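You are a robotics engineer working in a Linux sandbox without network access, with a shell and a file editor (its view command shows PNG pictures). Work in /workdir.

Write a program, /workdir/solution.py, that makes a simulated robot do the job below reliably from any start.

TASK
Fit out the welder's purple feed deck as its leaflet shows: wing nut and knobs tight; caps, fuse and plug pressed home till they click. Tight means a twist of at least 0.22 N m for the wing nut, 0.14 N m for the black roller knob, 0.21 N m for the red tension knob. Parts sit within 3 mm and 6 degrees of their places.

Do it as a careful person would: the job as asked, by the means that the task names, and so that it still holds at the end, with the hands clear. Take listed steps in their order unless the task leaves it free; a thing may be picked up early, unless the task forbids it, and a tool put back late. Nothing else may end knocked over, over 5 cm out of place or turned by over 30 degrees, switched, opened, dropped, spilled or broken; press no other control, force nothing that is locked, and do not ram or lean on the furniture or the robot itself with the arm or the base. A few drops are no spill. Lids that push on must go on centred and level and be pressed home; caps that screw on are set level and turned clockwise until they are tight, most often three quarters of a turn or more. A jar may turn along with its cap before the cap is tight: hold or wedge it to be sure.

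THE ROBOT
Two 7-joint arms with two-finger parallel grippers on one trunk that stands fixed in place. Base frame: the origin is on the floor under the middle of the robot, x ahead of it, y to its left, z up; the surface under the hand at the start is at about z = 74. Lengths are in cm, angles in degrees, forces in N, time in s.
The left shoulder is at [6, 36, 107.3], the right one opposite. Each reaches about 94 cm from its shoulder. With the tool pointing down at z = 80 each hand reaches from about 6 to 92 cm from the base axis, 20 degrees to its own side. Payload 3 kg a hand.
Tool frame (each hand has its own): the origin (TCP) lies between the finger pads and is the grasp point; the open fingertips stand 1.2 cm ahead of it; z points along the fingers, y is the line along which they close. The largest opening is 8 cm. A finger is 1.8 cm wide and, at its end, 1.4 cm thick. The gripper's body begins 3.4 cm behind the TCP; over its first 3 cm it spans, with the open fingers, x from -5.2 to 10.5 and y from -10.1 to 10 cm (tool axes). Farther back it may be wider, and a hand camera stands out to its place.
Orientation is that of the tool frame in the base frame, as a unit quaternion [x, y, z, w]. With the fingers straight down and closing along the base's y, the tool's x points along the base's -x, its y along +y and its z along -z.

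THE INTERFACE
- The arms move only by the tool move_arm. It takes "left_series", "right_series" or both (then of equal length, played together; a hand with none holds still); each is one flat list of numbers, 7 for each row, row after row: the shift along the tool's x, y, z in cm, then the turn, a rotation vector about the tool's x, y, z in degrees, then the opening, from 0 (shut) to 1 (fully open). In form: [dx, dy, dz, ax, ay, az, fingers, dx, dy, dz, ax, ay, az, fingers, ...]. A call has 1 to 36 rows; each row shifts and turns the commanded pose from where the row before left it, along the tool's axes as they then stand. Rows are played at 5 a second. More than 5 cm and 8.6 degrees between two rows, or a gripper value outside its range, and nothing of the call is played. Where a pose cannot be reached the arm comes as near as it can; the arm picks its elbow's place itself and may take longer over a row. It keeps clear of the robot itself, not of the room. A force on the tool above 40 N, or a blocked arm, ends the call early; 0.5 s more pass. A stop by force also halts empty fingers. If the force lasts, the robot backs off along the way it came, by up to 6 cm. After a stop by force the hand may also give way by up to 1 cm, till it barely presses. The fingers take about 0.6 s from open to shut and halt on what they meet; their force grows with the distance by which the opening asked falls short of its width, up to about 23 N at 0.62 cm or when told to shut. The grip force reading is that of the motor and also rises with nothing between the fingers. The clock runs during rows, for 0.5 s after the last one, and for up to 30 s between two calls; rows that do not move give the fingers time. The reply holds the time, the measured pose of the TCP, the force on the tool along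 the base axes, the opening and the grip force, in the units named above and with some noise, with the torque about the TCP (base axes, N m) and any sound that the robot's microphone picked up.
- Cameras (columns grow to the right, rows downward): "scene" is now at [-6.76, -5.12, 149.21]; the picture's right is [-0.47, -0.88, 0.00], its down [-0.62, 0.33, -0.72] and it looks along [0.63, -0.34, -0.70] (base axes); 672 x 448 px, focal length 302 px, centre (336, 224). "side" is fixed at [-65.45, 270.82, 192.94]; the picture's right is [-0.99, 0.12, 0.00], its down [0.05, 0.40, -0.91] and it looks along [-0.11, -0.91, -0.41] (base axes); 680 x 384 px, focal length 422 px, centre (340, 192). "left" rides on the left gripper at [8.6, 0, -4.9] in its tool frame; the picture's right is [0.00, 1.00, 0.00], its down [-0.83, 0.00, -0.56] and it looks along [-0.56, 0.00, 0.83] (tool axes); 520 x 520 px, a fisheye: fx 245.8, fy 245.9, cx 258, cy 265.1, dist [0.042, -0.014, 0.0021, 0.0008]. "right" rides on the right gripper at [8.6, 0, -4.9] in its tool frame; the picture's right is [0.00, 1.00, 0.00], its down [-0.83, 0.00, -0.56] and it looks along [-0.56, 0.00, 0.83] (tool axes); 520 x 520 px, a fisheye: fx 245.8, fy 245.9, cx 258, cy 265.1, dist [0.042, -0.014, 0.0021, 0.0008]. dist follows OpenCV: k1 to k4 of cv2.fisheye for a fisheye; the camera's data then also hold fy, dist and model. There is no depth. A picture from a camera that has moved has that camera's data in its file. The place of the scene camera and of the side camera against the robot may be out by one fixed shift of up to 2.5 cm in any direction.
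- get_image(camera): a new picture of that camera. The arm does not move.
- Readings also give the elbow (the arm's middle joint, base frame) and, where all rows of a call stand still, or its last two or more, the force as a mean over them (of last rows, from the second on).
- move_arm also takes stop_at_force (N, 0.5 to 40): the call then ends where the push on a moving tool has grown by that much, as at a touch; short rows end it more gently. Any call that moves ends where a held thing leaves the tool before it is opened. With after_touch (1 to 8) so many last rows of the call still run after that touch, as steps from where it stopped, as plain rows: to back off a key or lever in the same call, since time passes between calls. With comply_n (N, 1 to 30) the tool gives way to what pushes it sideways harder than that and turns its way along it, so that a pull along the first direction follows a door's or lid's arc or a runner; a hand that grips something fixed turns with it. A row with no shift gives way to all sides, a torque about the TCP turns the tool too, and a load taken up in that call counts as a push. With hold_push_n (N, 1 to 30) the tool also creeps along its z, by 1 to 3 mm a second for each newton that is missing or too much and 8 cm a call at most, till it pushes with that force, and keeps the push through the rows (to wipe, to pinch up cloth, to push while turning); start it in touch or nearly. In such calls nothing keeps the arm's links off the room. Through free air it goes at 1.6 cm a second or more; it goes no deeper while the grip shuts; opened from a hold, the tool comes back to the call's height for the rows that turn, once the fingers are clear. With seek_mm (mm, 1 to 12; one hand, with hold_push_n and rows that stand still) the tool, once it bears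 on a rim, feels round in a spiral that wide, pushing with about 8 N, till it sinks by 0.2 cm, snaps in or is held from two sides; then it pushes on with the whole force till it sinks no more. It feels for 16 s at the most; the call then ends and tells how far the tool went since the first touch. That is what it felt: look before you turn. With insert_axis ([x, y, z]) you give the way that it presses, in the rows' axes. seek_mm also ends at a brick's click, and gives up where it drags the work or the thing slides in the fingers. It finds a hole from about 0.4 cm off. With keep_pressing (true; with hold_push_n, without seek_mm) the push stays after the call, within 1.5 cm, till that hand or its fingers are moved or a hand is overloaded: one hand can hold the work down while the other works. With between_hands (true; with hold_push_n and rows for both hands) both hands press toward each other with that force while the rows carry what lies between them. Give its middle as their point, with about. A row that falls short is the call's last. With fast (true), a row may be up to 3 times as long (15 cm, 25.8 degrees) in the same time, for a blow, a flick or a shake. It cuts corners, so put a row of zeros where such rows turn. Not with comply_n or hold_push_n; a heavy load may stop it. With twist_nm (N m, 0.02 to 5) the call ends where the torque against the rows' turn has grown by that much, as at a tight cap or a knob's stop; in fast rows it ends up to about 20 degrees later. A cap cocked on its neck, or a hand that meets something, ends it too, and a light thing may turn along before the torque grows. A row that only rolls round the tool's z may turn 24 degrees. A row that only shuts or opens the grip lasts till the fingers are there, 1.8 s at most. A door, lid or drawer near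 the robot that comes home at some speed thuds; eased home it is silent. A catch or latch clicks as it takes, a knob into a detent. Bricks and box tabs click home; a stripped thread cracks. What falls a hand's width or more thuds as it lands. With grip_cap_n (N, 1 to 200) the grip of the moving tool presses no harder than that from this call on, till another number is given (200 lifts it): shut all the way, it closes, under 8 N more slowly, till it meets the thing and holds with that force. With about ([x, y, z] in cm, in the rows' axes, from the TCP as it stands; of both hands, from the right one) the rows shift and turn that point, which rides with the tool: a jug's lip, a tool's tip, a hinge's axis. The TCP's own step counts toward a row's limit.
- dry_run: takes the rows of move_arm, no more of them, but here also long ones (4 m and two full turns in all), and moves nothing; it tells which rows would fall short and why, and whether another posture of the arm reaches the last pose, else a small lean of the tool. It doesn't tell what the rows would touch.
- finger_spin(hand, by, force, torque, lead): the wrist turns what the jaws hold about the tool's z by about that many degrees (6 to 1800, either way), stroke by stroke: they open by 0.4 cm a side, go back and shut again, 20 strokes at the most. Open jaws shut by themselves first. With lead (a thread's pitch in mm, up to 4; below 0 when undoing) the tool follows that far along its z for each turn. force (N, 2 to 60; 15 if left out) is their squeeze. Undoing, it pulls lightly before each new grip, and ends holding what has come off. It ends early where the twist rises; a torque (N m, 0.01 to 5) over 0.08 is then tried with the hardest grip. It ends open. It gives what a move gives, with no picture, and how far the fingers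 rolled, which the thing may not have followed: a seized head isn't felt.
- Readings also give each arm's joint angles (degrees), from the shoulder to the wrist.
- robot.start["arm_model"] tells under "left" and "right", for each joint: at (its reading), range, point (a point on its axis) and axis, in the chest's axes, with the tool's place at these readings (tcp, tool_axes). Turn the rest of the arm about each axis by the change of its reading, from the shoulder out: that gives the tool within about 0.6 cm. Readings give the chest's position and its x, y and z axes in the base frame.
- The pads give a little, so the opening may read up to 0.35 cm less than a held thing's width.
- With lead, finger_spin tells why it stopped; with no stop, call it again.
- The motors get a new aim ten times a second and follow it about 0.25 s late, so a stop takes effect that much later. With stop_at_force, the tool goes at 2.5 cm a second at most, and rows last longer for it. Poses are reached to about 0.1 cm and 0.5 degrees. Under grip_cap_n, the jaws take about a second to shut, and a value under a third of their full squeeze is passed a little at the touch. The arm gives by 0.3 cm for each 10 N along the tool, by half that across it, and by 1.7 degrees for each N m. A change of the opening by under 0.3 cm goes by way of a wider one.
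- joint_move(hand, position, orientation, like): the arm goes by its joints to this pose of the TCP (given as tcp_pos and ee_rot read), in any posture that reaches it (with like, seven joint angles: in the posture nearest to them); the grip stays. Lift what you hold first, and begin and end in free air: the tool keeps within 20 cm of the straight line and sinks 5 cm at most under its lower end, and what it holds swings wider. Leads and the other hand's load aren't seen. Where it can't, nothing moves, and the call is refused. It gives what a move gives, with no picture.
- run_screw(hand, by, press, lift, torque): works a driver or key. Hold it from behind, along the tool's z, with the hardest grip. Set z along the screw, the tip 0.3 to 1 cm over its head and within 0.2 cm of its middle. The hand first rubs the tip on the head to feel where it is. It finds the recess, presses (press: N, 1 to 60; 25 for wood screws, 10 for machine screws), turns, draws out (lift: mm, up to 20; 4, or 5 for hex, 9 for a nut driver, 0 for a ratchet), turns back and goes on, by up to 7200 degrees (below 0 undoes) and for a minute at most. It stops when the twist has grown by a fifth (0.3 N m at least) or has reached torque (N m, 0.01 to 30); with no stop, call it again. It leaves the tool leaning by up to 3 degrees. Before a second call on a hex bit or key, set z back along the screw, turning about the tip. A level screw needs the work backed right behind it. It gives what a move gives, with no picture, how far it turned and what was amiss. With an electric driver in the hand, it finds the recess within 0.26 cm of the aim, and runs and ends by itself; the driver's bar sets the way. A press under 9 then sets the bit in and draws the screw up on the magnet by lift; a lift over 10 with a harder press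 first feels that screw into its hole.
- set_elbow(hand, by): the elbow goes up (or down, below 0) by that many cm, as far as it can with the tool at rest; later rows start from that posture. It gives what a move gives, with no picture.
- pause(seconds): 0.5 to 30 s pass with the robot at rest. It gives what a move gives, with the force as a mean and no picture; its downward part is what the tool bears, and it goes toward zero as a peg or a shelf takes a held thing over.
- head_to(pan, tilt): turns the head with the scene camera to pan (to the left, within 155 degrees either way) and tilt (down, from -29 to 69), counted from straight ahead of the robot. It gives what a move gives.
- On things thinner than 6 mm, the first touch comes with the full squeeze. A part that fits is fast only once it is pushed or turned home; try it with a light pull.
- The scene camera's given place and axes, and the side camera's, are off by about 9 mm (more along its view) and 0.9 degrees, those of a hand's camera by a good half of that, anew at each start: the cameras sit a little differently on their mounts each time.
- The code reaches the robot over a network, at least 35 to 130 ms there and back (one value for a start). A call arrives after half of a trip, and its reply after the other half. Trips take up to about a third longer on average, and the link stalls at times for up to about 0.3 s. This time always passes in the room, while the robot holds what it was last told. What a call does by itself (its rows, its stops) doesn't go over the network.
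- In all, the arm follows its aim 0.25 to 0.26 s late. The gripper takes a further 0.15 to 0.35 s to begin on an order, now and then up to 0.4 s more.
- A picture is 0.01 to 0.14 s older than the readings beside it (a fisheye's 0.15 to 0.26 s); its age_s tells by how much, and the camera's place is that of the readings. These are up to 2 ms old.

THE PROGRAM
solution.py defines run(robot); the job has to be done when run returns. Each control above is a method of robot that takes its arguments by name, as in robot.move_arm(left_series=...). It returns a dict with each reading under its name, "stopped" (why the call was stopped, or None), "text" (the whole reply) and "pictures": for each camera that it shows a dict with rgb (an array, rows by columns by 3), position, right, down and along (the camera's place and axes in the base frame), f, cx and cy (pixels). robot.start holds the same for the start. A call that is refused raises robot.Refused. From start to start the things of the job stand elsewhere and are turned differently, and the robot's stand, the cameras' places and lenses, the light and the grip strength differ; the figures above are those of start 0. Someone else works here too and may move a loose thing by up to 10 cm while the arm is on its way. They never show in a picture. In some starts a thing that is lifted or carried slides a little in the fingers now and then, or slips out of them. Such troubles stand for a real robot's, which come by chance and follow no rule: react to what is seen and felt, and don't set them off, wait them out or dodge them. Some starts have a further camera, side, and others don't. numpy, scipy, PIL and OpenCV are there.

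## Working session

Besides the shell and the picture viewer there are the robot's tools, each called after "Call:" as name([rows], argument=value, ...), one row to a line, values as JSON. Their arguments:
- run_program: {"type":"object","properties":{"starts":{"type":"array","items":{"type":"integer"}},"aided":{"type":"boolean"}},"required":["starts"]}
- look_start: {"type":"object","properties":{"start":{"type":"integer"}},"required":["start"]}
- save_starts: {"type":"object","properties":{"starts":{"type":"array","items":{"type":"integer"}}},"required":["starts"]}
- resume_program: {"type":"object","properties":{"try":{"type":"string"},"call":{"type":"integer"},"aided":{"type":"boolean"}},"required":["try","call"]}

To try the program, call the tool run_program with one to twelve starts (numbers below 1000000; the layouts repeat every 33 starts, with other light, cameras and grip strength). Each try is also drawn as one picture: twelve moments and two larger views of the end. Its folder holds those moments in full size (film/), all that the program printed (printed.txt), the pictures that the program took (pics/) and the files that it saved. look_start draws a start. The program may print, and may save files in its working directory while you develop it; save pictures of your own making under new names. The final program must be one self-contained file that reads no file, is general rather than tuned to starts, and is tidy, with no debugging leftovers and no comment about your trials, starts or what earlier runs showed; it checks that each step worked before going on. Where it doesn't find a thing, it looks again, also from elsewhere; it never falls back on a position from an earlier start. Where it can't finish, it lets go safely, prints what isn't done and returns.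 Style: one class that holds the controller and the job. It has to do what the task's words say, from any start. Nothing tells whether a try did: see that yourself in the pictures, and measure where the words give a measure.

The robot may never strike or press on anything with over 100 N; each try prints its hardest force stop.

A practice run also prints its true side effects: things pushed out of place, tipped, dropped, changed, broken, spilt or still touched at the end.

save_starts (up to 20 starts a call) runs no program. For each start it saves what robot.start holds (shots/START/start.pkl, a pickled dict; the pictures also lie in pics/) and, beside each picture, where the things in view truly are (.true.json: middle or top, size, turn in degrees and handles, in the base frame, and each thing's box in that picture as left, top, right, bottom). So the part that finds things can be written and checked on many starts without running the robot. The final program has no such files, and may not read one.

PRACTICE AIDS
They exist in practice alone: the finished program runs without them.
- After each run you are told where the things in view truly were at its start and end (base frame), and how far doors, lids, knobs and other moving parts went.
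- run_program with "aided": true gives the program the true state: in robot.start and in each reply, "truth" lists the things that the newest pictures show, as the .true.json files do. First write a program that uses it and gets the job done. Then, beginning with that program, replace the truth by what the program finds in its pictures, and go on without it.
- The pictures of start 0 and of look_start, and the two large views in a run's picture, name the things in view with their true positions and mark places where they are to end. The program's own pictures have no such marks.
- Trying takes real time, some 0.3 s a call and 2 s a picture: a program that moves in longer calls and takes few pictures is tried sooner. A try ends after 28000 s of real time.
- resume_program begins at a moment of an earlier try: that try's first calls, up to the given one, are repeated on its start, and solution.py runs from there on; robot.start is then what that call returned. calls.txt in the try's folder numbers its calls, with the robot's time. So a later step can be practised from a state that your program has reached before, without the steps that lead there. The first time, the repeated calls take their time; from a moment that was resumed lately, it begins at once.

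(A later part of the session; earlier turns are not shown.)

View /workdir/runs/050_start138/film.png

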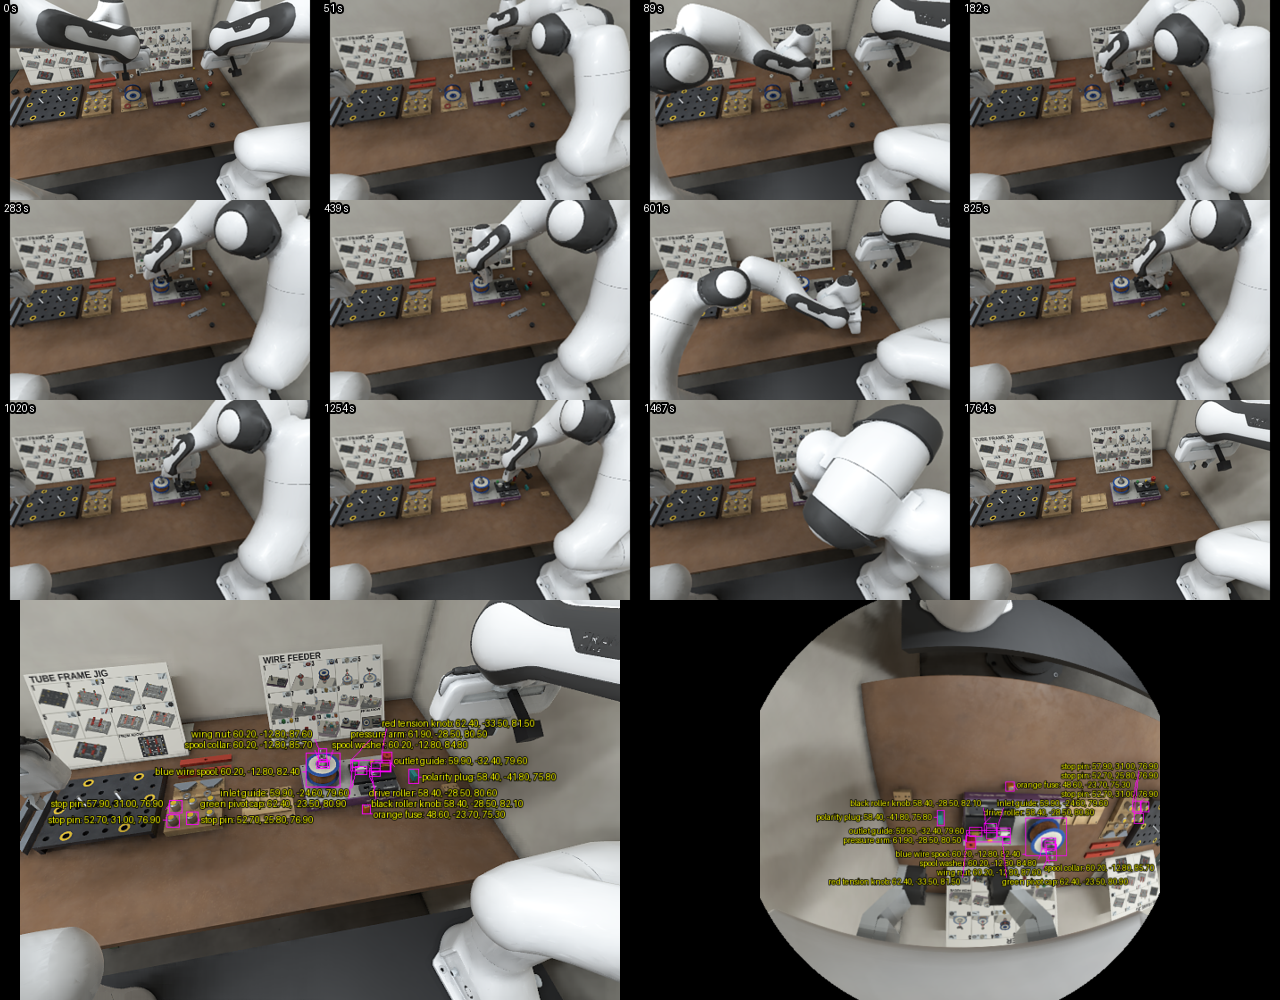

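```bash
cd /workdir && cp solution.py v/final_b.py && cp -r src src_v6 && sed -n 1460,1900p solution.py
```

```text
    def chart(self, views, centre, length, width):
        """A chart of the table round a point, with the level tops of the deck, the cradle and the fitted spool."""
        floors = [(DECK[index], self.on_deck()) for index in (0, 2, 3)]
        if "cradle" in self.things:
            floors += [(piece, self.things["cradle"]["pose"]) for piece in CRADLE[:2]]
        if "spool" in self.mounted:
            floors.append((PARTS["spool"]["solids"][2], self.on_deck() @ PARTS["spool"]["seat"]))
        centre = shift(*centre[:2], TABLE) @ turn(z=yaw_of(self.on_deck()))
        return make_chart(views, centre, length, width, floors, self.covers(centre[:3, 3], reach=length))

    def is_taken(self, spec, pose):
        """Whether a thing at this pose would be inside a known one, or off the table."""
        points = np.vstack([inner_points(spec["solids"][0], pose), carry(pose, [piece["middle"] for piece in spec["solids"]])])
        return self.slack(np.c_[points, np.zeros(len(points))], ["cradle", *self.vague()]) < -0.25 \
            or (inverse(self.on_deck()) @ pose)[0, 3] < TABLE_FRONT

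    def sightings(self, chart, spec, places, wary=False, leaning=False):
        """Yields, for each place on the chart, the pose that a thing has if it is there, with its merit and a rank."""
        for score, poses in sorted(places, key=lambda place: -place[0]):
            if all(self.is_taken(spec, pose) for pose in poses):
                continue
            middle = carry(poses[0], spec["middle"])
            covers = self.covers(middle)
            views = nearest_views([layer["view"] for layer in chart["layers"]], middle, covers)
            if leaning:
                pose, share = locate_leaning(spec, poses[0], views, covers)
            else:
                pose, share = locate(spec["solids"], poses, 1.6 if spec["radius"] > 4 else 0.8, views, covers)
            merit = share * min(1.0, hue_share(spec, pose, views, covers) / 0.55) * min(1.0, len(views) / 2)
            merit *= (not self.is_taken(spec, pose)) * (agreement(spec, pose, views, covers) if wary else 1.0)
            edges = sum(len(drawn_edges(view, spec["solids"], pose, covers)[0]) for view in views)
            yield {"pose": pose, "merit": merit, "score": score, "rank": merit + 0.25 * score + 0.2 * np.log(edges + 1)}

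    def sight(self, chart, spec, rests, count=16):
        """The pose on the chart that a thing most likely has, and its merit."""
        best = None, 0.0
        places = [place for rest in rests for place in likely_places(chart, spec, rest)]
        for sighting in itertools.islice(self.sightings(chart, spec, places), count):
            if sighting["merit"] > best[1]:
                best = sighting["pose"], sighting["merit"]
            if best[1] > SURE:
                break
        return best

    def sight_spool(self, chart):
        """The same for the spool, in any pose."""
        spec, best = PARTS["spool"], (None, 0.0)
        heights = (2.5, 5.5, 9.0)
        blue = ndimage.gaussian_filter([np.nan_to_num(known_mean(chart_slice(chart, height, spec["hue"]), 0)) for height in heights],
                                       (0, 3 / CELL, 3 / CELL))
        peaks = np.argwhere((blue == ndimage.maximum_filter(blue, (5, 25, 25))) & (blue > 0.03))
        for level, row, column in sorted(peaks, key=lambda peak: -blue[tuple(peak)])[:3]:
            middle = np.maximum(chart["points"][row, column] + 2.5 * UP, [-np.inf, -np.inf, TABLE + heights[level]])
            for _ in range(2):
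                covers = self.covers(middle, but=[name for name in PARTS if name not in self.mounted])
                views = nearest_views([layer["view"] for layer in chart["layers"]], middle, (), 4)
                if len(views) < 2:
                    break
                pose, share = locate_spool(middle, views, covers)
                merit = share * min(1.0, hue_share(spec, pose, views, covers) / 0.35)
                if merit > SURE:
                    return pose, merit
                best, middle = max(best, (pose, merit), key=lambda sighting: sighting[1]), carry(pose, spec["middle"])
        return best

    def note_part(self, name, pose):
        """Notes where a part rests. Of the spool's two faces, the one toward the robot is to go up."""
        if name == "spool" and pose[0, 2] > 0.1:
            pose = pose @ shift(z=PARTS[name]["height"]) @ turn(y=180)
        self.add_thing(name, PARTS[name]["solids"], pose)

    def find_cradle(self, views):
        """Places the cradle in which the spool stands."""
        middle = carry(self.things["spool"]["pose"], PARTS["spool"]["middle"])
        axis, covers = self.things["spool"]["pose"][:3, 2], self.covers(middle)
        poses = [shift(*middle[:2], TABLE) @ turn(z=np.degrees(np.arctan2(axis[1], axis[0])) + side + yaw) @ shift(-2.9, 0.4)
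                 for side in (0, 180) for yaw in (-3, 0, 3)]
        pose, share = locate(CRADLE, poses, 1.4, nearest_views(views, middle + 5.5 * UP, covers, 8), covers)
        if share > 0.4:
            self.add_thing("cradle", CRADLE, pose)

    def find_parts(self, views):
        """Places the parts that the pictures show, the plainest first, and notes all else as clutter."""
        chart = self.chart(views, self.on_deck(2, 5)[:3, 3], 80, 94)
        pose, merit = self.sight_spool(chart)
        if merit > LIKELY:
            self.note_part("spool", pose)
            self.find_cradle(views)
        missing = sorted((name for name in PARTS if name != "spool"),
                         key=lambda name: -PARTS[name]["radius"] - 9 * np.linalg.norm(PARTS[name]["hue"]))
        for least in (SURE, LIKELY):
            for name in list(missing):
                rest, heights = resting_poses(PARTS[name])[0], [0.0, CRADLE[1]["high"]][:1 + ("washer" in name)]
                pose, merit = self.sight(chart, PARTS[name], [shift(z=height) @ rest for height in heights])
                if merit > least or merit > LIKELY and np.linalg.norm(PARTS[name]["hue"]) > 0.3:
                    self.note_part(name, pose)
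                    missing.remove(name)
                elif pose is not None:
                    self.last_seen[name] = carry(pose, PARTS[name]["middle"])
        pose, merit = self.sight(chart, HOLDER, [np.eye(4)], count=4)
        if merit > LIKELY:
            self.add_thing("holder", HOLDER["solids"], pose)
        del self.things["unseen"]
        chart = self.chart(views, self.on_deck(2, 5)[:3, 3], 80, 94)
        known = [(thing["solids"], thing["pose"]) for name, thing in self.things.items() if name != "table"]
        for number, block in enumerate(clutter(chart, known)):
            self.add_thing(f"clutter {number}", [block], chart["corner"])

    def look_round(self, point, distance, count):
        """Pictures of a point from several sides."""
        views = []
        for hand in sorted(HANDS, key=lambda hand: hand == ("left" if (inverse(self.on_deck()) @ [*point, 1])[1] < 20 else "right")):
            while len(views) < count:
                view = self.look_at(hand, point, distance, steep=65 if views else 85, unlike=views)
                if view is None:
                    break
                views.append(view)
        return views

    def search(self, name):
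        """Looks for a part where it was last seen and then all over the table, in any pose.
        If it is nowhere to be made out for sure, the best guess has to do."""
        last, guess = self.last_seen.get(name, self.on_deck(-12)[:3, 3]), (None, 0.35)
        steps = [(self.search_round, last, 0), (self.search_post, (self.on_deck() @ PARTS[name]["seat"])[:3, 3], -2),
                 (self.search_plates, self.on_deck(-1.5, -7.5, 6)[:3, 3], 18),
                 *((self.search_round, self.on_deck(x, y)[:3, 3], 0) for x in (-22, 0, 18) for y in (-28, -8, 10, 28))]
        for step, spot, _ in sorted(steps, key=lambda step: np.hypot(*(step[1] - last)[:2]) + step[2]):
            guess = max(guess, step(name, spot), key=lambda sighting: sighting[1])
            self.laid.pop(name, None)
            if guess[1] > LIKELY:
                break
        if guess[0] is None:
            raise Failure(f"the {name} is not to be found")
        self.note_part(name, guess[0])

    def best_sighting(self, name, views, place, size, everywhere=False):
        """The most likely pose of a part that lies anyhow within a square round the place; and its merit."""
        if name == "spool":
            return self.sight_spool(self.chart(views, place, size + 16, size + 16))
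        spec, chart, laid = PARTS[name], self.chart(views, place, size, size), self.laid.get(name, np.zeros(3))
        places = [(score, [pose for pose in poses if pose[:3, 2] @ laid > -0.3])
                  for rest in resting_poses(spec) for score, poses in likely_places(chart, spec, rest, everywhere)]
        found = list(itertools.islice(self.sightings(chart, spec, places, wary=True), None if everywhere else 20))
        best = max(found, key=lambda sighting: sighting["rank"], default={"pose": None, "merit": 0.0})
        if best["merit"] < 0.62:
            plainest = sorted(found, key=lambda sighting: -sighting["merit"] - sighting["score"])[:3]
            least = max(0.35 + 0.25 * (size < 20), best["merit"] + 0.12)
            for sighting in self.sightings(chart, spec, [(0, [seen["pose"]]) for seen in plainest], wary=True, leaning=True):
                if sighting["merit"] > max(least, best["merit"]):
                    best = sighting
        return best["pose"], best["merit"]

    def search_round(self, name, spot, first=(19, 44, False)):
        """Looks for a part within a hand's length of a spot, and more closely at what may be it.
        Returns its pose and that pose's merit."""
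        spec, pose, merit = PARTS[name], None, 0.0
        place = self.chart([], spot, 0, 0)["points"][0, 0] + UP
        for distance, size, everywhere in (first, (13, 14, False), (13, 14, False)):
            views = self.look_round(place, distance + spec["radius"], 2 + (size < 20))
            if not views:
                return pose, merit
            pose, merit = self.best_sighting(name, views, place, size, everywhere)
            if merit < 0.25:
                break
            near, plain = np.linalg.norm(carry(pose, spec["middle"]) - place) < 3, tilt_of(pose) < 10 and merit > SURE
            if near and (size < 20 or plain) or everywhere and merit > LIKELY or name == "spool" and merit > SURE:
                return pose, merit
            place = carry(pose, spec["middle"])
        return None, 0.0

    def search_plates(self, name, spot):
        """The same for the deck's black plates, against which a dark part shows by its edges alone."""
        return self.search_round(name, spot, first=(14, 14, True))

    def search_post(self, name, spot):
        """The same for the part's own post or socket."""
        spec, seat = PARTS[name], self.on_deck() @ PARTS[name]["seat"]
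        views = self.look_round(spot + spec["height"] * UP, 13 + spec["radius"], 3)
        height, merit = self.height_on_post(name, seat, views)
        return shift(z=height) @ seat, merit * (merit > LIKELY)

    def above_seat(self, name):
        """How far above its seat a part is known to sit; infinite if it is not on its post."""
        seat = self.on_deck() @ PARTS[name]["seat"]
        off = carry(self.things[name]["pose"], PARTS[name]["middle"]) - carry(seat, PARTS[name]["middle"])
        return off[2] if np.hypot(*off[:2]) < 0.3 and off[2] > -0.2 else np.inf

    def height_on_post(self, name, seat, views):
        """How far above its seat the pictures show a part, and how well it fits there."""
        spec, covers = PARTS[name], self.covers(seat[:3, 3], but=(name,))
        yaws = np.arange(0, spec["period"] or 1, 10) if spec["fixing"] == "screw" else [0]
        options = [(shift(z=height) @ seat @ turn(z=yaw)) for height in np.arange(0, spec["travel"] + 0.5, 0.1) for yaw in yaws]
        pose = max(options, key=lambda pose: edge_scores(spec["solids"], pose, np.zeros((1, 3)), views, covers)[0])
        pose, share = fit_edges(spec["solids"], pose, views, [0.04, 0.04, 0.04, 0, 0, 3], (3, 2, 1.5), covers)
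        return pose[2, 3] - seat[2, 3], share * min(1.0, hue_share(spec, pose, views, covers) / 0.55)

    # ---- Choosing how to hold a part ----

    def load(self, hand):
        """Points, in the tool's frame, of what the hand holds."""
        if self.held[hand] is None:
            return None
        points = carry(self.held[hand]["seat"], PARTS[self.held[hand]["name"]]["corners"])
        return np.c_[points, np.full(len(points), 0.05)]

    def in_reach(self, hand, pose):
        return next(self.postures(hand, pose), None) is not None

    def grasp_options(self, name, ranges):
        """Ways to take the part where it stands, the plainest first. With a skew or roll the fingers turn it as they shut."""
        spec, pose = PARTS[name], self.things[name]["pose"]
        step, leans, asides, skews, rolls = ranges
        floor, options = self.things[name]["low"][2] + 0.08, {}
        for (rank, hold), spin in itertools.product(enumerate(spec["grips"]), np.arange(0, 360, spec["period"] or step)):
            frame = pose @ turn(z=spin) @ hold["frame"]
            slope = np.degrees(np.arcsin(np.clip(frame[2, 1], -1, 1)))
            if abs(slope) > 25 or name == "spool" and frame[2, 0] < 0.85:
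                continue
            middle, deep, brim = frame[:3, 3], frame[2, 3] - 0.7, min(frame[2, 3] + 0.1, self.things[name]["high"][2] - 0.55)
            levelled = turn_at(middle, *slope * unit(np.cross(UP, frame[:3, 1]))) @ pose
            for tips, flip, lean, aside, skew, roll in itertools.product(
                    {deep, max(deep, floor)}, (-90, 90), leans, asides, skews if hold["length"] else (0,), rolls):
                yaw, (slant, askew, aslope) = yaw_of(frame @ turn(z=90)) + flip, np.radians(np.abs([lean, skew, roll]))
                height = tips + FINGERTIP * np.cos(slant) + 0.9 * np.sin(slant) - middle[2]
                within = tool_pose((aside, 0, height), 0, lean)
                tool = shift(*middle) @ turn(z=yaw + skew) @ turn(x=roll) @ within
                span = hold["width"] * np.cos(askew) + hold["length"] * np.sin(askew) + 2.0 * np.sin(aslope + np.radians(abs(slope)))
                raised = bool(roll) * max(0.0, floor - tips + (span / 2 + 1.7) * np.sin(aslope))
                if roll and tips + raised + hold["width"] / 2 * np.sin(aslope) > brim:
                    continue
                options.setdefault((*np.round(tool[:3].ravel(), 2), rank), {
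                    "name": name, "tool": shift(z=raised) @ tool,
                    "seat": inverse(shift(*middle) @ turn(z=yaw) @ within) @ levelled, "width": hold["width"], "span": span,
                    "lean": lean, "turns": bool(skew or roll or abs(slope) > 5), "plain": not (lean or aside or skew or roll or rank),
                    "cost": abs(lean) + 3 * (lean > 0) + 14 * abs(aside) + 2 * abs(skew) + 3 * abs(roll) + 2 * abs(slope) + abs(wrap(yaw)) / 30
                    + 25 * min(rank, 3) * (spec["period"] != 90) + 15 * (tips > deep + 0.2) + 40 * (1 - frame[2, 0]) * (name == "spool")})
        return sorted(options.values(), key=lambda option: option["cost"])

    def can_take(self, hand, grasp):
        """Whether the hand gets round the part and away with it; notes the opening that it needs."""
        tool, part_itself = grasp["tool"], (grasp["name"],)
        if self.held[hand] or too_far(self.chain[hand], tool) or self.has_failed(tool):
            return False
        way = [shift(z=height) @ tool for height in (0, 1, 2.5, HOVER)]
        for spare, need in ((1.2, 0.4), (0.6, 0.15)):
            grasp["opening"], grasp["tight"] = min(grasp["span"] + spare, FULL_OPENING), need < 0.4
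            if all(self.hand_slack(shift(z=need) @ pose, grasp["opening"], part_itself) >= need and
                   self.hand_slack(pose, grasp["opening"]) >= 0 for pose in way):
                return self.hand_slack(tool, grasp["span"] + 0.3, part_itself if grasp["turns"] else ()) >= 0 \
                    and self.in_reach(hand, tool) and self.in_reach(hand, way[-1])
        return False

    def seatings(self, hand, grasp, need=0.06):
        """Yields ways to bring the held part to its place, the lowest and roomiest first: its pose on the deck,
        the tool's pose, and how far above that the fingers have to let go."""
        spec, screwed = PARTS[grasp["name"]], PARTS[grasp["name"]]["fixing"] == "screw"
        level = grasp["name"] == "spool"
        opening, backs = (FULL_OPENING, (0, WITHDRAWAL / 2, WITHDRAWAL)) if level else (grasp["width"] + 0.5, (0,))
        found = []
        for yaw, over in itertools.product(range(0, 360, 15 if screwed else spec["period"] or 15),
                                           (np.eye(4), shift(z=spec["height"]) @ turn(y=180))[:1 + spec["two_sided"]]):
            place = spec["seat"] @ turn(z=yaw) @ over
            tool = self.on_deck() @ place @ inverse(grasp["seat"])
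            if tool[2, 2] > (0.1 if level else -0.99 if screwed else -0.4) or too_far(self.chain[hand], tool):
                continue
            short, room = spec["travel"] + 0.4, 0.0
            for lower in np.r_[np.arange(spec["travel"] + 0.2, 0.05, -0.25), 0.0]:
                slack = min(self.hand_slack(shift(z=lower) @ tool @ shift(z=-back), opening, (grasp["name"],)) for back in backs)
                if slack < need + 0.2 * level:
                    break
                short, room = lower, slack
            if short <= (0 if screwed else spec["travel"] - 0.5):
                found.append({"place": place, "tool": tool, "short": short, "cost": 4 * short - 3 * min(room, 0.6)
                              + abs(wrap(split_turn(tool)[1] - 10 - screwed * STROKE / 2)) / 60})
        for seating in sorted(found, key=lambda seating: seating["cost"]):
            if self.in_reach(hand, shift(z=seating["short"]) @ seating["tool"]):
                yield seating

    def righting(self, grasp):
        """The tool's pose over the origin that sets the held part down as upright as the table allows,
        and the tilt that is left."""
        spec, points = PARTS[grasp["name"]], hand_points(grasp["width"] + 0.7)
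        best = None, 180.0
        for lean in sorted(grasp["lean"] + np.arange(-120, 121, 2.5), key=abs):
            tool = tool_pose((0, 0, 0), 0, lean)
            pose = tool @ grasp["seat"]
            if abs(lean) < 65 and off_upright(spec, pose) < best[1] - 1:
                tool = shift(*-pose[:2, 3], -carry(pose, spec["corners"])[:, 2].min()) @ tool
                if (carry(tool, points[:, :3])[:, 2] > points[:, 3] - 0.01).all():
                    best = tool, off_upright(spec, pose)
        return best

    def direct_grasp(self, name):
        """The best grasp from which the part goes straight onto the deck; None if there is none."""
        spec, best, tried = PARTS[name], None, {}
        for grasp, hand in itertools.product(self.grasp_options(name, GRASP_RANGES[0]), HANDS):
            cost = grasp["cost"] + 40 * (hand == "left") * (name != "spool")
            key = hand, *np.round(grasp["seat"][:3, 0 if spec["period"] else 2:], 1).ravel()
            if best and cost > best["cost"] or len(tried) > (15 if best else 70) or tried.get(key, True) is None \
                    or spec["fixing"] == "screw" and not grasp["plain"] or not self.can_take(hand, grasp):
                continue
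            if key not in tried:
                tried[key] = next((seating["short"] for seating in self.seatings(hand, grasp)), None)
            if tried[key] is not None:
                cost += 8 * grasp["tight"] + 10 * min(tried[key], 1.0) + tried[key]
                if best is None or cost < best["cost"]:
                    best = dict(grasp, hand=hand, cost=cost)
        return best

    def any_grasp(self, name):
        """A grasp that gets the part away from where it is, and rights it as far as may be; or None."""
        tilt = off_upright(PARTS[name], self.things[name]["pose"])
        for ranges in GRASP_RANGES:
            options = self.grasp_options(name, ranges)
            if tilt > 10:
                options.sort(key=lambda grasp: grasp["cost"] + 3 * self.righting(grasp)[1])
            for grasp, hand in itertools.product(options, HANDS):
                if self.can_take(hand, grasp):
                    return dict(grasp, hand=hand)
        return None

    # ---- Taking and setting down ----

    def held_pose(self, hand):
        return self.pose(hand) @ self.held[hand]["seat"]

    def refit(self, name, views, spread=0.4):
        """Corrects the place of a resting part by pictures of it. Returns the share of its edges that match."""
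        spec, pose = PARTS[name], self.things[name]["pose"]
        middle = carry(pose, spec["middle"])
        turns = 8 * bool(spec["period"] or 10 < tilt_of(pose) < 170)
        pose, share = fit_edges(spec["solids"], pose, views, [spread, spread, 0, 0, 0, turns], (8, 5, 3, 2, 1.5),
                                self.covers(middle, but=(name,)), axes=shift(*middle))
        self.add_thing(name, spec["solids"], pose)
        return share

    def close_in(self, hand, name, opening, away, path):
        """Takes the hand to a little away from the start of a path at a part, and has a close look at the part.
        Returns that start, corrected by what is seen."""
        expected = self.things[name]["pose"]
        self.set_fingers(hand, opening)
        if not self.go(hand, shift(*HOVER * away) @ path[0], path):
            self.spurned.append(path[0])
            raise Trouble(f"the {hand} hand finds no way to the {name}")
        if self.refit(name, [self.look(hand)]) < 0.45:
            self.lose(name)
            raise Trouble(f"the {name} is not where it was")
        tool = self.things[name]["pose"] @ inverse(expected) @ path[0]
        if self.hand_slack(tool, opening) < -0.1:
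            raise Trouble(f"the {name} has to be reached in another way")
        self.settle(hand, shift(*HOVER * away) @ tool, within=0.08)
        return tool

    def take(self, grasp):
        """Picks a part up."""
        hand, name = grasp["hand"], grasp["name"]
        lift = LIFT + max(0.0, PARTS[name]["travel"] - self.above_seat(name))
        tool = self.close_in(hand, name, grasp["opening"], UP, [grasp["tool"]])
        touched = self.move_by(hand, -HOVER * UP, step=0.25, stop_at_force=4)
        short = (self.pose(hand) - tool)[2, 3]
        if short > 0.35:
            self.spurned.append(grasp["tool"])
            self.lose(name)
            raise Trouble(f"the fingers met something on their way round the {name}")
        self.settle(hand, shift(z=(short + 0.05) * bool(touched)) @ tool, within=0.06)
        missed = (inverse(self.pose(hand)) @ tool)[:3, 3] * [1, 0, 1]
        self.set_fingers(hand, 0.0)
        rest = self.things[name]["pose"]
        self.lose(name)
        if self.width(hand) < 0.3 or abs(self.width(hand) + 0.1 - grasp["width"]) > (1.5 if grasp["turns"] else 0.3):
            self.set_fingers(hand, grasp["opening"])
            raise Trouble(f"the fingers did not close on the {name}")
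        seat = shift(*missed) @ grasp["seat"]
        self.held[hand] = held = dict(grasp, seat=seat, seen=seat, rest=rest, width=self.width(hand) + 0.1)
        held["seen"] = self.seen_in_hand(hand, self.look(hand), [0.3 if grasp["turns"] else 0.05, 0.05, 0.05, 0, 0, 0])[0]
        if gap(held["seen"], seat)[0] > 0.12:
            held["seat"] = held["seen"]
        self.move_by(hand, lift * UP)

    def seen_in_hand(self, hand, view, spread, slid=0.0):
        """The held part's pose in the tool's frame that fits the picture, and the share of its edges that match.
        The spread counts along level axes, y being the line of the fingers; for a hand on its side, along its own."""
        held, axes = self.held[hand], view["tool"]
        if abs(axes[2, 1]) < 0.7:
            axes = shift(*axes[:3, 3]) @ turn(z=np.degrees(np.arctan2(-axes[0, 1], axes[1, 1])))
        pose, share = fit_edges(PARTS[held["name"]]["solids"], view["tool"] @ shift(z=slid) @ held["seen"], [view], spread,
                                (10, 6, 4, 3, 2, 1.5), axes=axes)
        seen = inverse(view["tool"]) @ pose
        return seen if share > 0.35 else held["seen"], share

    def check_hold(self, hand, view):
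        """Notes how the part has slid in the fingers since it was last seen there."""
        held = self.held[hand]
        name = held["name"]
        seen, share = self.seen_in_hand(hand, view, [0.3, 0.1, 0.3, 1, 0, 1] if name == "spool" else [0.01, 0.01, 0.4, 0.2, 0.7, 0])
        if share < 0.45:
            far, merit = max((self.seen_in_hand(hand, view, [0.4, 0.05, 0.4, 0.5, 2, 1], slid)
                              for slid in np.arange(0, 0.7 + 0.4 * PARTS[name]["radius"], 0.6)), key=lambda fit: fit[1])
            if merit > share + 0.25 and gap(far, held["seen"])[0] > 0.62:
                seen = far
        slid, turned = gap(seen, held["seen"])
        if slid > 0.07 or turned > 2 or name in ("spool", "pressure arm"):
            held["seat"], held["seen"] = seen if name == "spool" else seen @ inverse(held["seen"]) @ held["seat"], seen

    def let_go(self, hand, pose):
        """Opens the fingers, notes the part as resting at the pose, and takes the hand away from it."""
        name, level = self.held[hand]["name"], abs(self.aim[hand][2, 2]) < 0.3
        self.held[hand] = None
        self.add_thing(name, PARTS[name]["solids"], pose)
        for _ in range(2):
            self.set_fingers(hand, FULL_OPENING if level else self.width(hand) + 0.6)
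            if self.width(hand) < self.opening[hand] + 0.2:
                break
        if level:
            for pose in way_poses(self.aim[hand], self.aim[hand] @ shift(z=-WITHDRAWAL), step=0.3):
                self.play(hand, [pose], rest=2)
        self.move_by(hand, (HOVER + 2 * level) * UP, step=0.7)

    def lose(self, name):
        self.last_seen[name] = carry(self.things.pop(name)["pose"], PARTS[name]["middle"])

    def openness(self, spot, but=None):
        """How far a spot on the table is from the nearest thing, or from the table's edge."""
        return min((inverse(self.on_deck()) @ [*spot, 1])[0] - TABLE_FRONT,
                   *(clearance(thing["solids"], thing["pose"], spot[None] + 0.4 * UP)[0]
                     for name, thing in self.things.items() if name not in ("table", but)))

    def set_down(self, hand):
        """Puts the held part on a roomy spot in front of the deck, as upright as it will go.
        The spool, which might roll, rather goes back to where it stood, as does a part for which there is no spot."""
        held = self.held[hand]
        name, (tool, tilt) = held["name"], self.righting(held)
        spec, here = PARTS[name], self.pose(hand)[:3, 3]

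        def cost(spot):
            reach = np.hypot(*(spot - self.chain["right"]["points"][0])[:2])
            return 0.05 * np.linalg.norm(spot - here) + 0.25 * abs(reach - 55) - min(self.openness(spot), 9.0 + spec["radius"])

        spots = [self.on_deck(x, y)[:3, 3] for x in range(-28, -12, 3) for y in range(-18, 34, 3)]
        goals = [shift(*spot) @ turn(z=yaw) @ tool for spot in sorted(spots, key=cost)[:30]
                 for yaw in (0, 45, -45, 90, -90, 135, -135, 180) if name != "spool" or self.has_failed(held["tool"])]
```

```bash
cd /workdir && sed -n 1900,2330p solution.py
```

```text
                 for yaw in (0, 45, -45, 90, -90, 135, -135, 180) if name != "spool" or self.has_failed(held["tool"])]
        roomy = (goal for goal in goals if self.hand_slack(goal, held["width"] + 1, ("table",), self.load(hand)) > 0.8)
        for goal in itertools.chain(roomy, [held["rest"] @ inverse(held["seat"])]):
            if self.go(hand, shift(z=HOVER) @ goal, [goal]):
                break
        else:
            raise Trouble(f"there is no spot to set the {name} down")
        floor = carry(goal @ held["seat"], spec["corners"])[:, 2].min()
        self.check_hold(hand, self.look(hand))
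        self.move_by(hand, (floor + 0.6 - carry(self.held_pose(hand), spec["corners"])[:, 2].min()) * UP, step=0.5)
        self.feel(hand, -1.2 * UP, force=3)
        pose = self.held_pose(hand)
        self.let_go(hand, pose)
        self.lose(name)
        if abs(pose[2, 2]) < 0.5 and not spec["two_sided"]:
            self.laid[name] = pose[:3, 2]

    def sweep(self, name, along, length, behind):
        """How the shut fingertips, or one open one, can take a part farthest along a way, from behind it or on its top; or None."""
        corners = carry(self.things[name]["pose"], PARTS[name]["corners"])
        middle = carry(self.things[name]["pose"], PARTS[name]["middle"])
        floor, top, best = corners[:, 2].min(), corners[:, 2].max(), None
        for sides, (lean, roll), yaw in itertools.product(((1, -1), (1,), (-1,)), SLANTS, range(0, 360, 90)):
            opening = FULL_OPENING * (len(sides) == 1)
            tool = turn(z=np.degrees(np.arctan2(along[1], along[0])) + yaw) @ turn(x=roll) @ tool_pose((0, 0, 0), 0, lean)
            tips = carry(tool, np.vstack([(FINGER[:, :3] + [0, opening / 2, 0]) * [1, side, 1] for side in sides]))
            tips = tips[tips[:, 2] < tips[:, 2].min() + (top - floor if behind else 0.05)]
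            contact = np.r_[tips.mean(0)[:2], tips[:, 2].min()]
            back = ((tips - contact) @ along).max() + ((middle - corners) @ along).max() + 0.4 if behind else 0.3
            tool = shift(*np.r_[middle[:2], (floor if behind else top) + 0.15] - back * along - contact) @ tool
            hands = [hand for hand in HANDS if not too_far(self.chain[hand], tool)]
            if not hands or self.has_failed(tool) \
                    or any(self.hand_slack(shift(z=height) @ tool, opening) < 0.09 for height in (0, 1, 2.5, HOVER, 10)):
                continue
            path = list(itertools.takewhile(
                lambda pose: all(self.hand_slack(shift(z=height) @ pose, opening, [name]) > 0.09 for height in (0, HOVER)),
                (shift(*step * along) @ tool for step in range(length + 1))))
            for hand in hands:
                for joints in itertools.islice(self.postures(hand, shift(z=HOVER) @ tool), 2):
                    steps = len(self.trace(hand, joints, path)) - 1
                    if steps > (len(best["path"]) if best else 2):
                        best = {"hand": hand, "opening": opening, "path": path[:steps], "behind": behind}
            if best and len(best["path"]) > length:
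                break
        return best

    def is_handy(self, name, way):
        """Whether a hand would get hold of the part if that were shifted by way."""
        thing = self.things[name]
        self.add_thing(name, thing["solids"], shift(*way) @ thing["pose"])
        handy = any(self.can_take(hand, grasp) for grasp in self.grasp_options(name, GRASP_RANGES[0]) for hand in HANDS) \
            or name == "spool" and self.best_tipping() is not None
        self.things[name] = thing
        return handy

    def best_sweep(self, name):
        """The sweep that is most likely to get a part out into the open and within reach; None if there is none."""
        corners = carry(self.things[name]["pose"], PARTS[name]["corners"])
        foot = np.r_[corners.mean(0)[:2], corners[:, 2].min()]
        body = np.c_[corners + 0.1 * UP, np.zeros(len(corners))]
        least = min(0.0, self.slack(body, [name])) - 0.1

        def cost(way):
            reach = min(np.hypot(*(foot + way - self.chain[hand]["points"][0])[:2]) for hand in HANDS)
            return 0.7 * max(0.0, reach - 72) - min(self.openness(foot + way, name), 8.0) + 0.1 * np.linalg.norm(way)

        ways, sweeps = [], []
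        for along in np.c_[circle(1.0), np.zeros(24)]:
            free = itertools.takewhile(lambda length: self.slack(placed(shift(*length * along), body), [name]) > least, range(1, 11))
            ways += sorted(((cost(length * along), length, along) for length in free if length > 2), key=lambda way: way[0])[:1]
        for behind, (_, length, along) in itertools.product((True, False), sorted(ways, key=lambda way: way[0])[:12]):
            sweep = self.sweep(name, along, length, behind)
            if sweep is not None:
                way = (sweep["path"][-1] - sweep["path"][0])[:3, 3]
                if self.is_handy(name, way):
                    return sweep
                sweeps.append((cost(way) - 0.5 * behind, sweep))
        return min(sweeps, key=lambda sweep: sweep[0], default=(0, None))[1]

    def drag(self, name, hand, opening, path, behind):
        """Draws a part that no hand gets round to a better place."""
        way = (path[-1] - path[0])[:3, 3]
        tool = self.close_in(hand, name, opening, UP, path)
        self.spurned.append(tool)
        self.lose(name)
        self.move_by(hand, (0.5 - HOVER) * UP, step=0.25, stop_at_force=4)
        if self.pose(hand)[2, 3] < tool[2, 3] + 0.7:
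            self.settle(hand, shift(z=0.5) @ tool, within=0.08)
            self.feel(hand, -1.0 * UP, force=4)
            if name == "spool" and not behind:
                start = self.aim[hand]
                self.play(hand, [start] * 8 + way_poses(start, shift(*way) @ start, step=0.4), hold_push_n=14,
                          insert_axis=(-start[2, :3]).tolist())
            else:
                self.move_by(hand, (0.3 if behind else -0.15) * UP)
                self.move_by(hand, way, step=0.3, stop_at_force=12)
            self.last_seen[name] = self.last_seen[name] + (self.pose(hand) - tool)[:3, 3] * [1, 1, 0]
            self.move_by(hand, -0.3 * behind * unit(way))
        self.move_by(hand, HOVER * UP, step=0.7)

    def tipping_ways(self):
        """Yields the ways in which the fingertips can lift the lying spool by its upper flange till it stands on its rim:
        what speaks against each, and the tool's path."""
        spec, pose = PARTS["spool"], self.things["spool"]["pose"]
        lying = pose @ shift(*spec["middle"]) @ turn(x=180 * (pose[2, 2] < 0))
        rims = np.c_[spec["corners"] - spec["middle"], np.zeros(len(spec["corners"]))]
        lowest, least = carry(lying, rims[:, :3])[:, 2].min(), min(0.0, self.slack(placed(lying, rims), ["spool"])) - 0.15
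        for yaw, steep in itertools.product(range(0, 360, 15), (30, 40, 50)):
            start = lying @ turn(z=yaw)
            pivot = carry(start, [-spec["radius"], 0, -spec["height"] / 2])
            if pivot[2] > lowest + 0.7:
                continue
            raised = np.degrees(np.arcsin(start[2, 0]))
            stages = {angle: turn_at(pivot, *-angle * unit(start[:3, 1] * [1, 1, 0])) @ start
                      for angle in np.linspace(0, 84 - raised, 29)}
            path = [stage @ facing((3.45, 0, 1.7 - 0.8 * np.tan(np.radians(slant))), (0.9, 0, FINGERTIP), 0, slant - 90)
                    for angle, stage in stages.items() for slant in [max(0.0, steep - angle)]]
            ends = [pose @ shift(z=-back) for pose in (path[0], path[-1]) for back in (HOVER / 2, HOVER)]
            standing = turn_at(pivot, *(raised - 90) * unit(start[:3, 1] * [1, 1, 0])) @ start
            if not self.has_failed(path[0]) and all(self.hand_slack(pose, FORK, ["spool"]) > 0.3 for pose in path[::4] + ends) \
                    and all(self.slack(placed(stage, rims), ["spool", "table"]) > least for stage in (*list(stages.values())[::7], standing)):
                room = self.openness(np.r_[standing[:2, 3], pivot[2] + 1], "spool")
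                yield steep / 10 + 3 * (pivot[2] - lowest) - min(room, 8.0) / 2 + abs(wrap(split_turn(path[0])[1])) / 60, path

    def best_tipping(self):
        """A hand that can stand the spool on its rim, and its path; None if there is none or the spool does not lie."""
        if off_upright(PARTS["spool"], self.things["spool"]["pose"]) > 25:
            for (_, path), hand in itertools.product(sorted(self.tipping_ways(), key=lambda way: way[0]), HANDS):
                if any(self.can_follow(hand, joints, path) for joints in self.postures(hand, path[0] @ shift(z=-HOVER))):
                    return hand, path
        return None

    def tip_up(self, hand, path):
        """Stands the spool on its rim, since the fingers do not get round it while it lies."""
        tool = self.close_in(hand, "spool", FORK, -path[0][:3, 2], path)
        self.spurned.append(path[0])
        self.lose("spool")
        self.slide(hand, tool, step=0.25, stop_at_force=5)
        if gap(self.pose(hand), tool)[0] < 0.6:
            self.play(hand, [tool @ inverse(path[0]) @ pose for pose in path], rest=3, stop_at_force=15)
        self.slide(hand, self.aim[hand] @ shift(z=-HOVER), step=0.4)

    # ---- Putting a part on the deck ----

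    def track_deck(self, hand, view):
        """Follows the deck, which stands loose, if the picture has it a little off. Returns whether it shows the deck."""
        deck = self.on_deck()
        covers = self.covers(deck[:3, 3], but=("deck",), reach=18)
        covers.append((PARTS[self.held[hand]["name"]]["solids"], view["tool"] @ self.held[hand]["seen"]))
        pose, share = fit_edges(DECK, deck, [view], [0.3, 0.3, 0, 0, 0, 1], (8, 5, 3, 2, 1.5), covers)
        if share > 0.5 and gap(pose, deck)[0] + 0.15 * gap(pose, deck)[1] > 0.1:
            self.move_deck(pose)
        return share > 0.35

    def move_deck(self, pose):
        moved = pose @ inverse(self.on_deck())
        for name in ("deck", *self.mounted):
            self.add_thing(name, self.things[name]["solids"], moved @ self.things[name]["pose"])

    def approach(self, hand):
        """Takes the held part over its place and has a look at both. Returns the way in which it is to be seated."""
        held = self.held[hand]
        name, spec = held["name"], PARTS[held["name"]]
        for again in (False, True):
            for seating in (seating for need in (0.06, -0.06) for seating in itertools.islice(self.seatings(hand, held, need), 8)):
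                tool = seating["tool"]
                stroke = [tool @ turn(z=angle) for angle in range(0, STROKE + 1, 15) if spec["fixing"] == "screw"]
                if self.go(hand, shift(z=spec["travel"] + 1.5 + 1.5 * (name == "spool")) @ tool,
                           [shift(z=seating["short"]) @ tool, *stroke]):
                    break
            else:
                self.spurned.append(held["tool"])
                raise Trouble(f"the {hand} hand finds no way to the place of the {name}")
            view = self.look(hand)
            self.check_hold(hand, view)
            if self.track_deck(hand, view) or again:
                return seating
            view = self.look_at(hand, self.on_deck(0, 0, 13.5)[:3, 3], 24, steep=70)
            deck = view and spot_deck(view)
            if deck is not None and gap(deck, self.on_deck())[0] > 0.4:
                self.move_deck(deck)

    def insert(self, hand):
        """Brings the held part onto its post or into its socket. Returns the pose that it has when it is home."""
        held = self.held[hand]
        name, spec = held["name"], PARTS[held["name"]]
        seating, screwed = self.approach(hand), spec["fixing"] == "screw"
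        seeks = seating["short"] <= 1 and not screwed
        if seeks and spec["period"]:
            tries = [(0, 0, steps * min(4.5, 9 / spec["radius"])) for steps in (1, -1, 2, -2)]
        else:
            tries = [(x, y, 0) for x, y in (circle(0.35)[::6] if seeks else (*circle(0.13)[::4], *circle(0.26)[1::2]))]

        def tool_at(height, x=0.0, y=0.0, yaw=0.0):
            return shift(x, y, height) @ self.on_deck() @ seating["place"] @ turn(z=yaw) @ inverse(held["seat"])

        def height():
            return self.pose(hand)[2, 3] - tool_at(0)[2, 3]

        def goes_on():
            bottom = seating["short"] - 0.1 if seating["short"] else -0.5
            touched = self.feel(hand, (bottom - height()) * UP, force=4 if screwed else 7)
            if not touched or height() < spec["travel"] + (0.3 if screwed else -0.25):
                return True
            if not seeks:
                return False
            self.play(hand, [], rest=5, hold_push_n=2, seek_mm=2.5, insert_axis=(-self.aim[hand][2, :3]).tolist())
            return height() < spec["travel"] - 0.25

        entry = spec["travel"] + 0.35
        for number, offset in enumerate([(), (), *tries]):
            if number in (1, 8):
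                self.move_by(hand, 1.2 * UP)
                view, entry = self.look(hand), spec["travel"] + 0.35
                self.check_hold(hand, view)
                self.track_deck(hand, view)
            self.slide(hand, tool_at(max(entry, height()), *offset), step=0.5)
            if height() < entry + 0.2 or not self.move_by(hand, (entry - height()) * UP, step=0.25, stop_at_force=7):
                self.settle(hand, tool_at(entry, *offset), within=0.03)
                if goes_on():
                    if seeks and height() < seating["short"] - 0.2:
                        self.move_by(hand, (seating["short"] - height()) * UP)
                    return self.on_deck() @ seating["place"]
            entry = max(entry, height() + 0.3)
            self.move_by(hand, (entry - height()) * UP)
        raise Trouble(f"the {name} does not go onto its place")

    def roll(self, hand, angle, step=15.0, rest=0, **options):
        """Turns the hand about its fingers, clockwise seen from above."""
        count = int(abs(angle) / step - 1e-3) + 1
        return self.play(hand, [self.aim[hand] @ turn(z=angle * (row + 1) / count) for row in range(count)], rest, **options)

    def catch_thread(self, hand):
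        """Gives the held nut or knob its first half turn, and tries with a light pull whether the thread has it."""
        start = self.pose(hand)
        for x, y in ((0, 0), *circle(0.1)[::6], (0, 0)):
            self.roll(hand, STROKE, step=12, hold_push_n=4)
            low = self.pose(hand)[2, 3]
            self.move_by(hand, 0.55 * UP, step=0.15, rest=2)
            if self.pose(hand)[2, 3] < low + 0.17:
                self.move_by(hand, -0.4 * UP)
                return
            self.roll(hand, -STROKE, step=20)
            self.settle(hand, shift(x, y, 0.35) @ start, within=0.03)
            self.feel(hand, -0.9 * UP, force=4)
        self.move_by(hand, UP)
        raise Trouble(f"the thread does not take the {self.held[hand]['name']}")

    def screw(self, hand, target):
        """Runs the held nut or knob down its thread by half turns, tightens it and lets go."""
        held = self.held[hand]
        name, spec = held["name"], PARTS[held["name"]]
        yaw, opening = split_turn(self.pose(hand))[1], max(held["width"] + 0.7, spec["clear"])
        seated = tool_pose((*target[:2, 3], (target @ inverse(held["seat"]))[2, 3]), yaw)

        def turned():
            return wrap(yaw - split_turn(self.aim[hand])[1] - STROKE / 2) + STROKE / 2

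        self.catch_thread(hand)
        self.held[hand] = None
        self.add_thing(name, spec["solids"], target)
        twist, firm, tight = 0.0, [], False
        for stroke in range(1, 20):
            self.set_fingers(hand, opening)
            self.aim[hand] = self.pose(hand)
            self.roll(hand, -turned(), step=23)
            self.settle(hand, shift(z=max(0.0, spec["travel"] - stroke * spec["pitch"] * STROKE / 360)) @ seated, within=0.07)
            self.set_fingers(hand, 0.0)
            if self.width(hand) < 0.5 * held["width"]:
                self.lose(name)
                raise Trouble(f"the {name} has come off its thread")
            for _ in range(STROKE // 4):
                if tight or turned() > STROKE - 2:
                    break
                if twist > 0.07 or self.roll(hand, STROKE - turned(), twist_nm=0.12):
                    self.roll(hand, 4, rest=2)
                    twist = self.state[hand + "_ft_torque"][2]
                    if firm or twist > 1.25 * spec["torque"]:
                        firm.append(twist)
                    tight = twist > 1.7 * spec["torque"] or len(firm) > 12 and sorted(firm)[-3] > 1.25 * spec["torque"]
            if tight:
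                break
        self.set_fingers(hand, opening)
        self.move_by(hand, HOVER * UP, step=0.7)
        if not tight:
            raise Failure(f"the {name} does not get tight")

    def press(self, hand, name):
        """Presses a part that sits on its place home with the shut fingertips."""
        spec = PARTS[name]
        top = carry(self.things[name]["pose"], [0, 0, spec["height"] + FINGERTIP])
        above = spec["travel"] + 0.3
        tools = [tool_pose(top, split_turn(self.aim[hand])[1] + yaw) for yaw in (0, 90, -90, 45, -45, 135, -135, 180)]
        self.set_fingers(hand, 0.0)
        if not any(self.hand_slack(tool, 0, (name,)) > 0.15 and self.go(hand, shift(z=above + 1) @ tool, [tool]) for tool in tools):
            raise Trouble(f"the {hand} hand finds no way to press the {name}")
        self.settle(hand, shift(*top + above * UP - self.aim[hand][:3, 3]) @ self.aim[hand], within=0.1)
        for force in (20, 30):
            self.feel(hand, (top[2] - self.pose(hand)[2, 3] - 0.04 * force - 0.3) * UP, force)
            proud = self.pose(hand)[2, 3] - top[2]
            if self.heard and proud < 0.25:
                break
        self.move_by(hand, HOVER * UP)
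        if abs(proud) > (0.25 if self.heard else 0.1):
            self.lose(name)
            raise Trouble(f"the {name} does not click home")

    def inspect(self, hand, name):
        """Checks by sight that a part sits on its seat, from more sides if one picture leaves a doubt."""
        spec, seat, views = PARTS[name], self.things[name]["pose"], [self.look(hand)]
        height, merit = self.height_on_post(name, seat, views)
        if height > 0.25 or merit < 0.45:
            views += self.look_round(carry(seat, [0, 0, spec["height"]]), 13 + spec["radius"], 2)
            height, merit = self.height_on_post(name, seat, views)
        if spec["fixing"] != "loose":
            if height > 0.35 and merit > LIKELY:
                raise Failure(f"the {name} is fast but sits too high")
        elif merit < 0.35:
            self.lose(name)
            raise Trouble(f"the {name} is not on its seat")
        elif height > 0.25:
            self.add_thing(name, spec["solids"], shift(z=height) @ seat)
            raise Trouble(f"the {name} has not gone down onto its seat")

    # ---- The job ----

    def in_the_way(self, name):
        """A grasp for one of the loose parts that keep the hands from this one; None if it is not they that do."""
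        loose = {other: self.things.pop(other) for other in PARTS
                 if other in self.things and other not in (name, "spool", *self.mounted)}
        grasp = self.any_grasp(name)
        self.things.update(loose)
        if grasp is None:
            return None
        hand = placed(grasp["tool"], hand_points(grasp["opening"]))
        room = {other: (clearance(thing["solids"], thing["pose"], hand[:, :3]) - hand[:, 3]).min() for other, thing in loose.items()}
        return next(filter(None, (self.any_grasp(other) for other in sorted(room, key=room.get) if room[other] < 1)), None)

    def fetch(self, name):
        """Gets the part into a hand from which it can go onto the deck, if need be by first moving it,
        or what stands in its way, elsewhere. Returns that hand; None if the part is found on its seat."""
        for _ in range(8):
            if name not in self.things:
                self.search(name)
            if self.above_seat(name) < 0.25 and PARTS[name]["fixing"] != "screw":
                return None
            tipping = name == "spool" and self.best_tipping()
            if tipping:
                self.tip_up(*tipping)
                continue
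            grasp = self.direct_grasp(name)
            if grasp is not None:
                self.take(grasp)
                return grasp["hand"]
            grasp = self.any_grasp(name) or self.in_the_way(name)
            if grasp is not None:
                self.take(grasp)
                self.set_down(grasp["hand"])
                self.search(grasp["name"])
                continue
            sweep = self.best_sweep(name)
            if sweep is None:
                self.lose(name)
                self.spurned.clear()
                raise Trouble(f"no hand gets round the {name}")
            self.drag(name, **sweep)
        raise Trouble(f"the {name} cannot be brought upright")

    def fit(self, name):
        spec = PARTS[name]
        hand = self.fetch(name)
        self.heard.clear()
        if hand is None:
            hand = "right"
        elif spec["fixing"] == "screw":
            self.screw(hand, self.insert(hand))
        else:
            self.let_go(hand, self.insert(hand))
        if spec["fixing"] == "click":
            self.press(hand, name)
        self.inspect(hand, name)
        self.mounted.append(name)

    def free_hands(self):
        """Takes the hands up and away from things, and empties them."""
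        for hand in HANDS:
            for _ in range(3):
                if self.room(hand, self.aim[hand]) < 1.5:
                    self.move_by(hand, 2 * UP, stop_at_force=10)
            if self.held[hand] is not None:
                self.set_down(hand)

    def persist(self, step, *arguments, attempts=8):
        """Does a step, and after a trouble begins it anew."""
        self.bumps = 0
        for attempt in range(attempts):
            try:
                if attempt:
                    self.free_hands()
                return step(*arguments)
            except (Trouble, self.robot.Refused) as trouble:
                print(f"Trying again: {trouble}.")
        raise Failure("the troubles do not end")

    def withdraw(self):
        self.free_hands()
        for hand in HANDS:
            self.park(hand)

    def run(self):
        try:
            self.find_parts(self.persist(self.survey, attempts=3))
            for name in PARTS:
                self.persist(self.fit, name)
        except Failure as failure:
            print(f"Giving up: {failure}.")
        try:
            self.persist(self.withdraw, attempts=3)
        except Failure:
            print("The hands could not be taken to their rest.")
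        left = [name for name in PARTS if name not in self.mounted]
        print("Not done: " + ", ".join(left) + "." if left else "All parts are fitted.")


def run(robot):
    FeedDeckFitter(robot).run()
```

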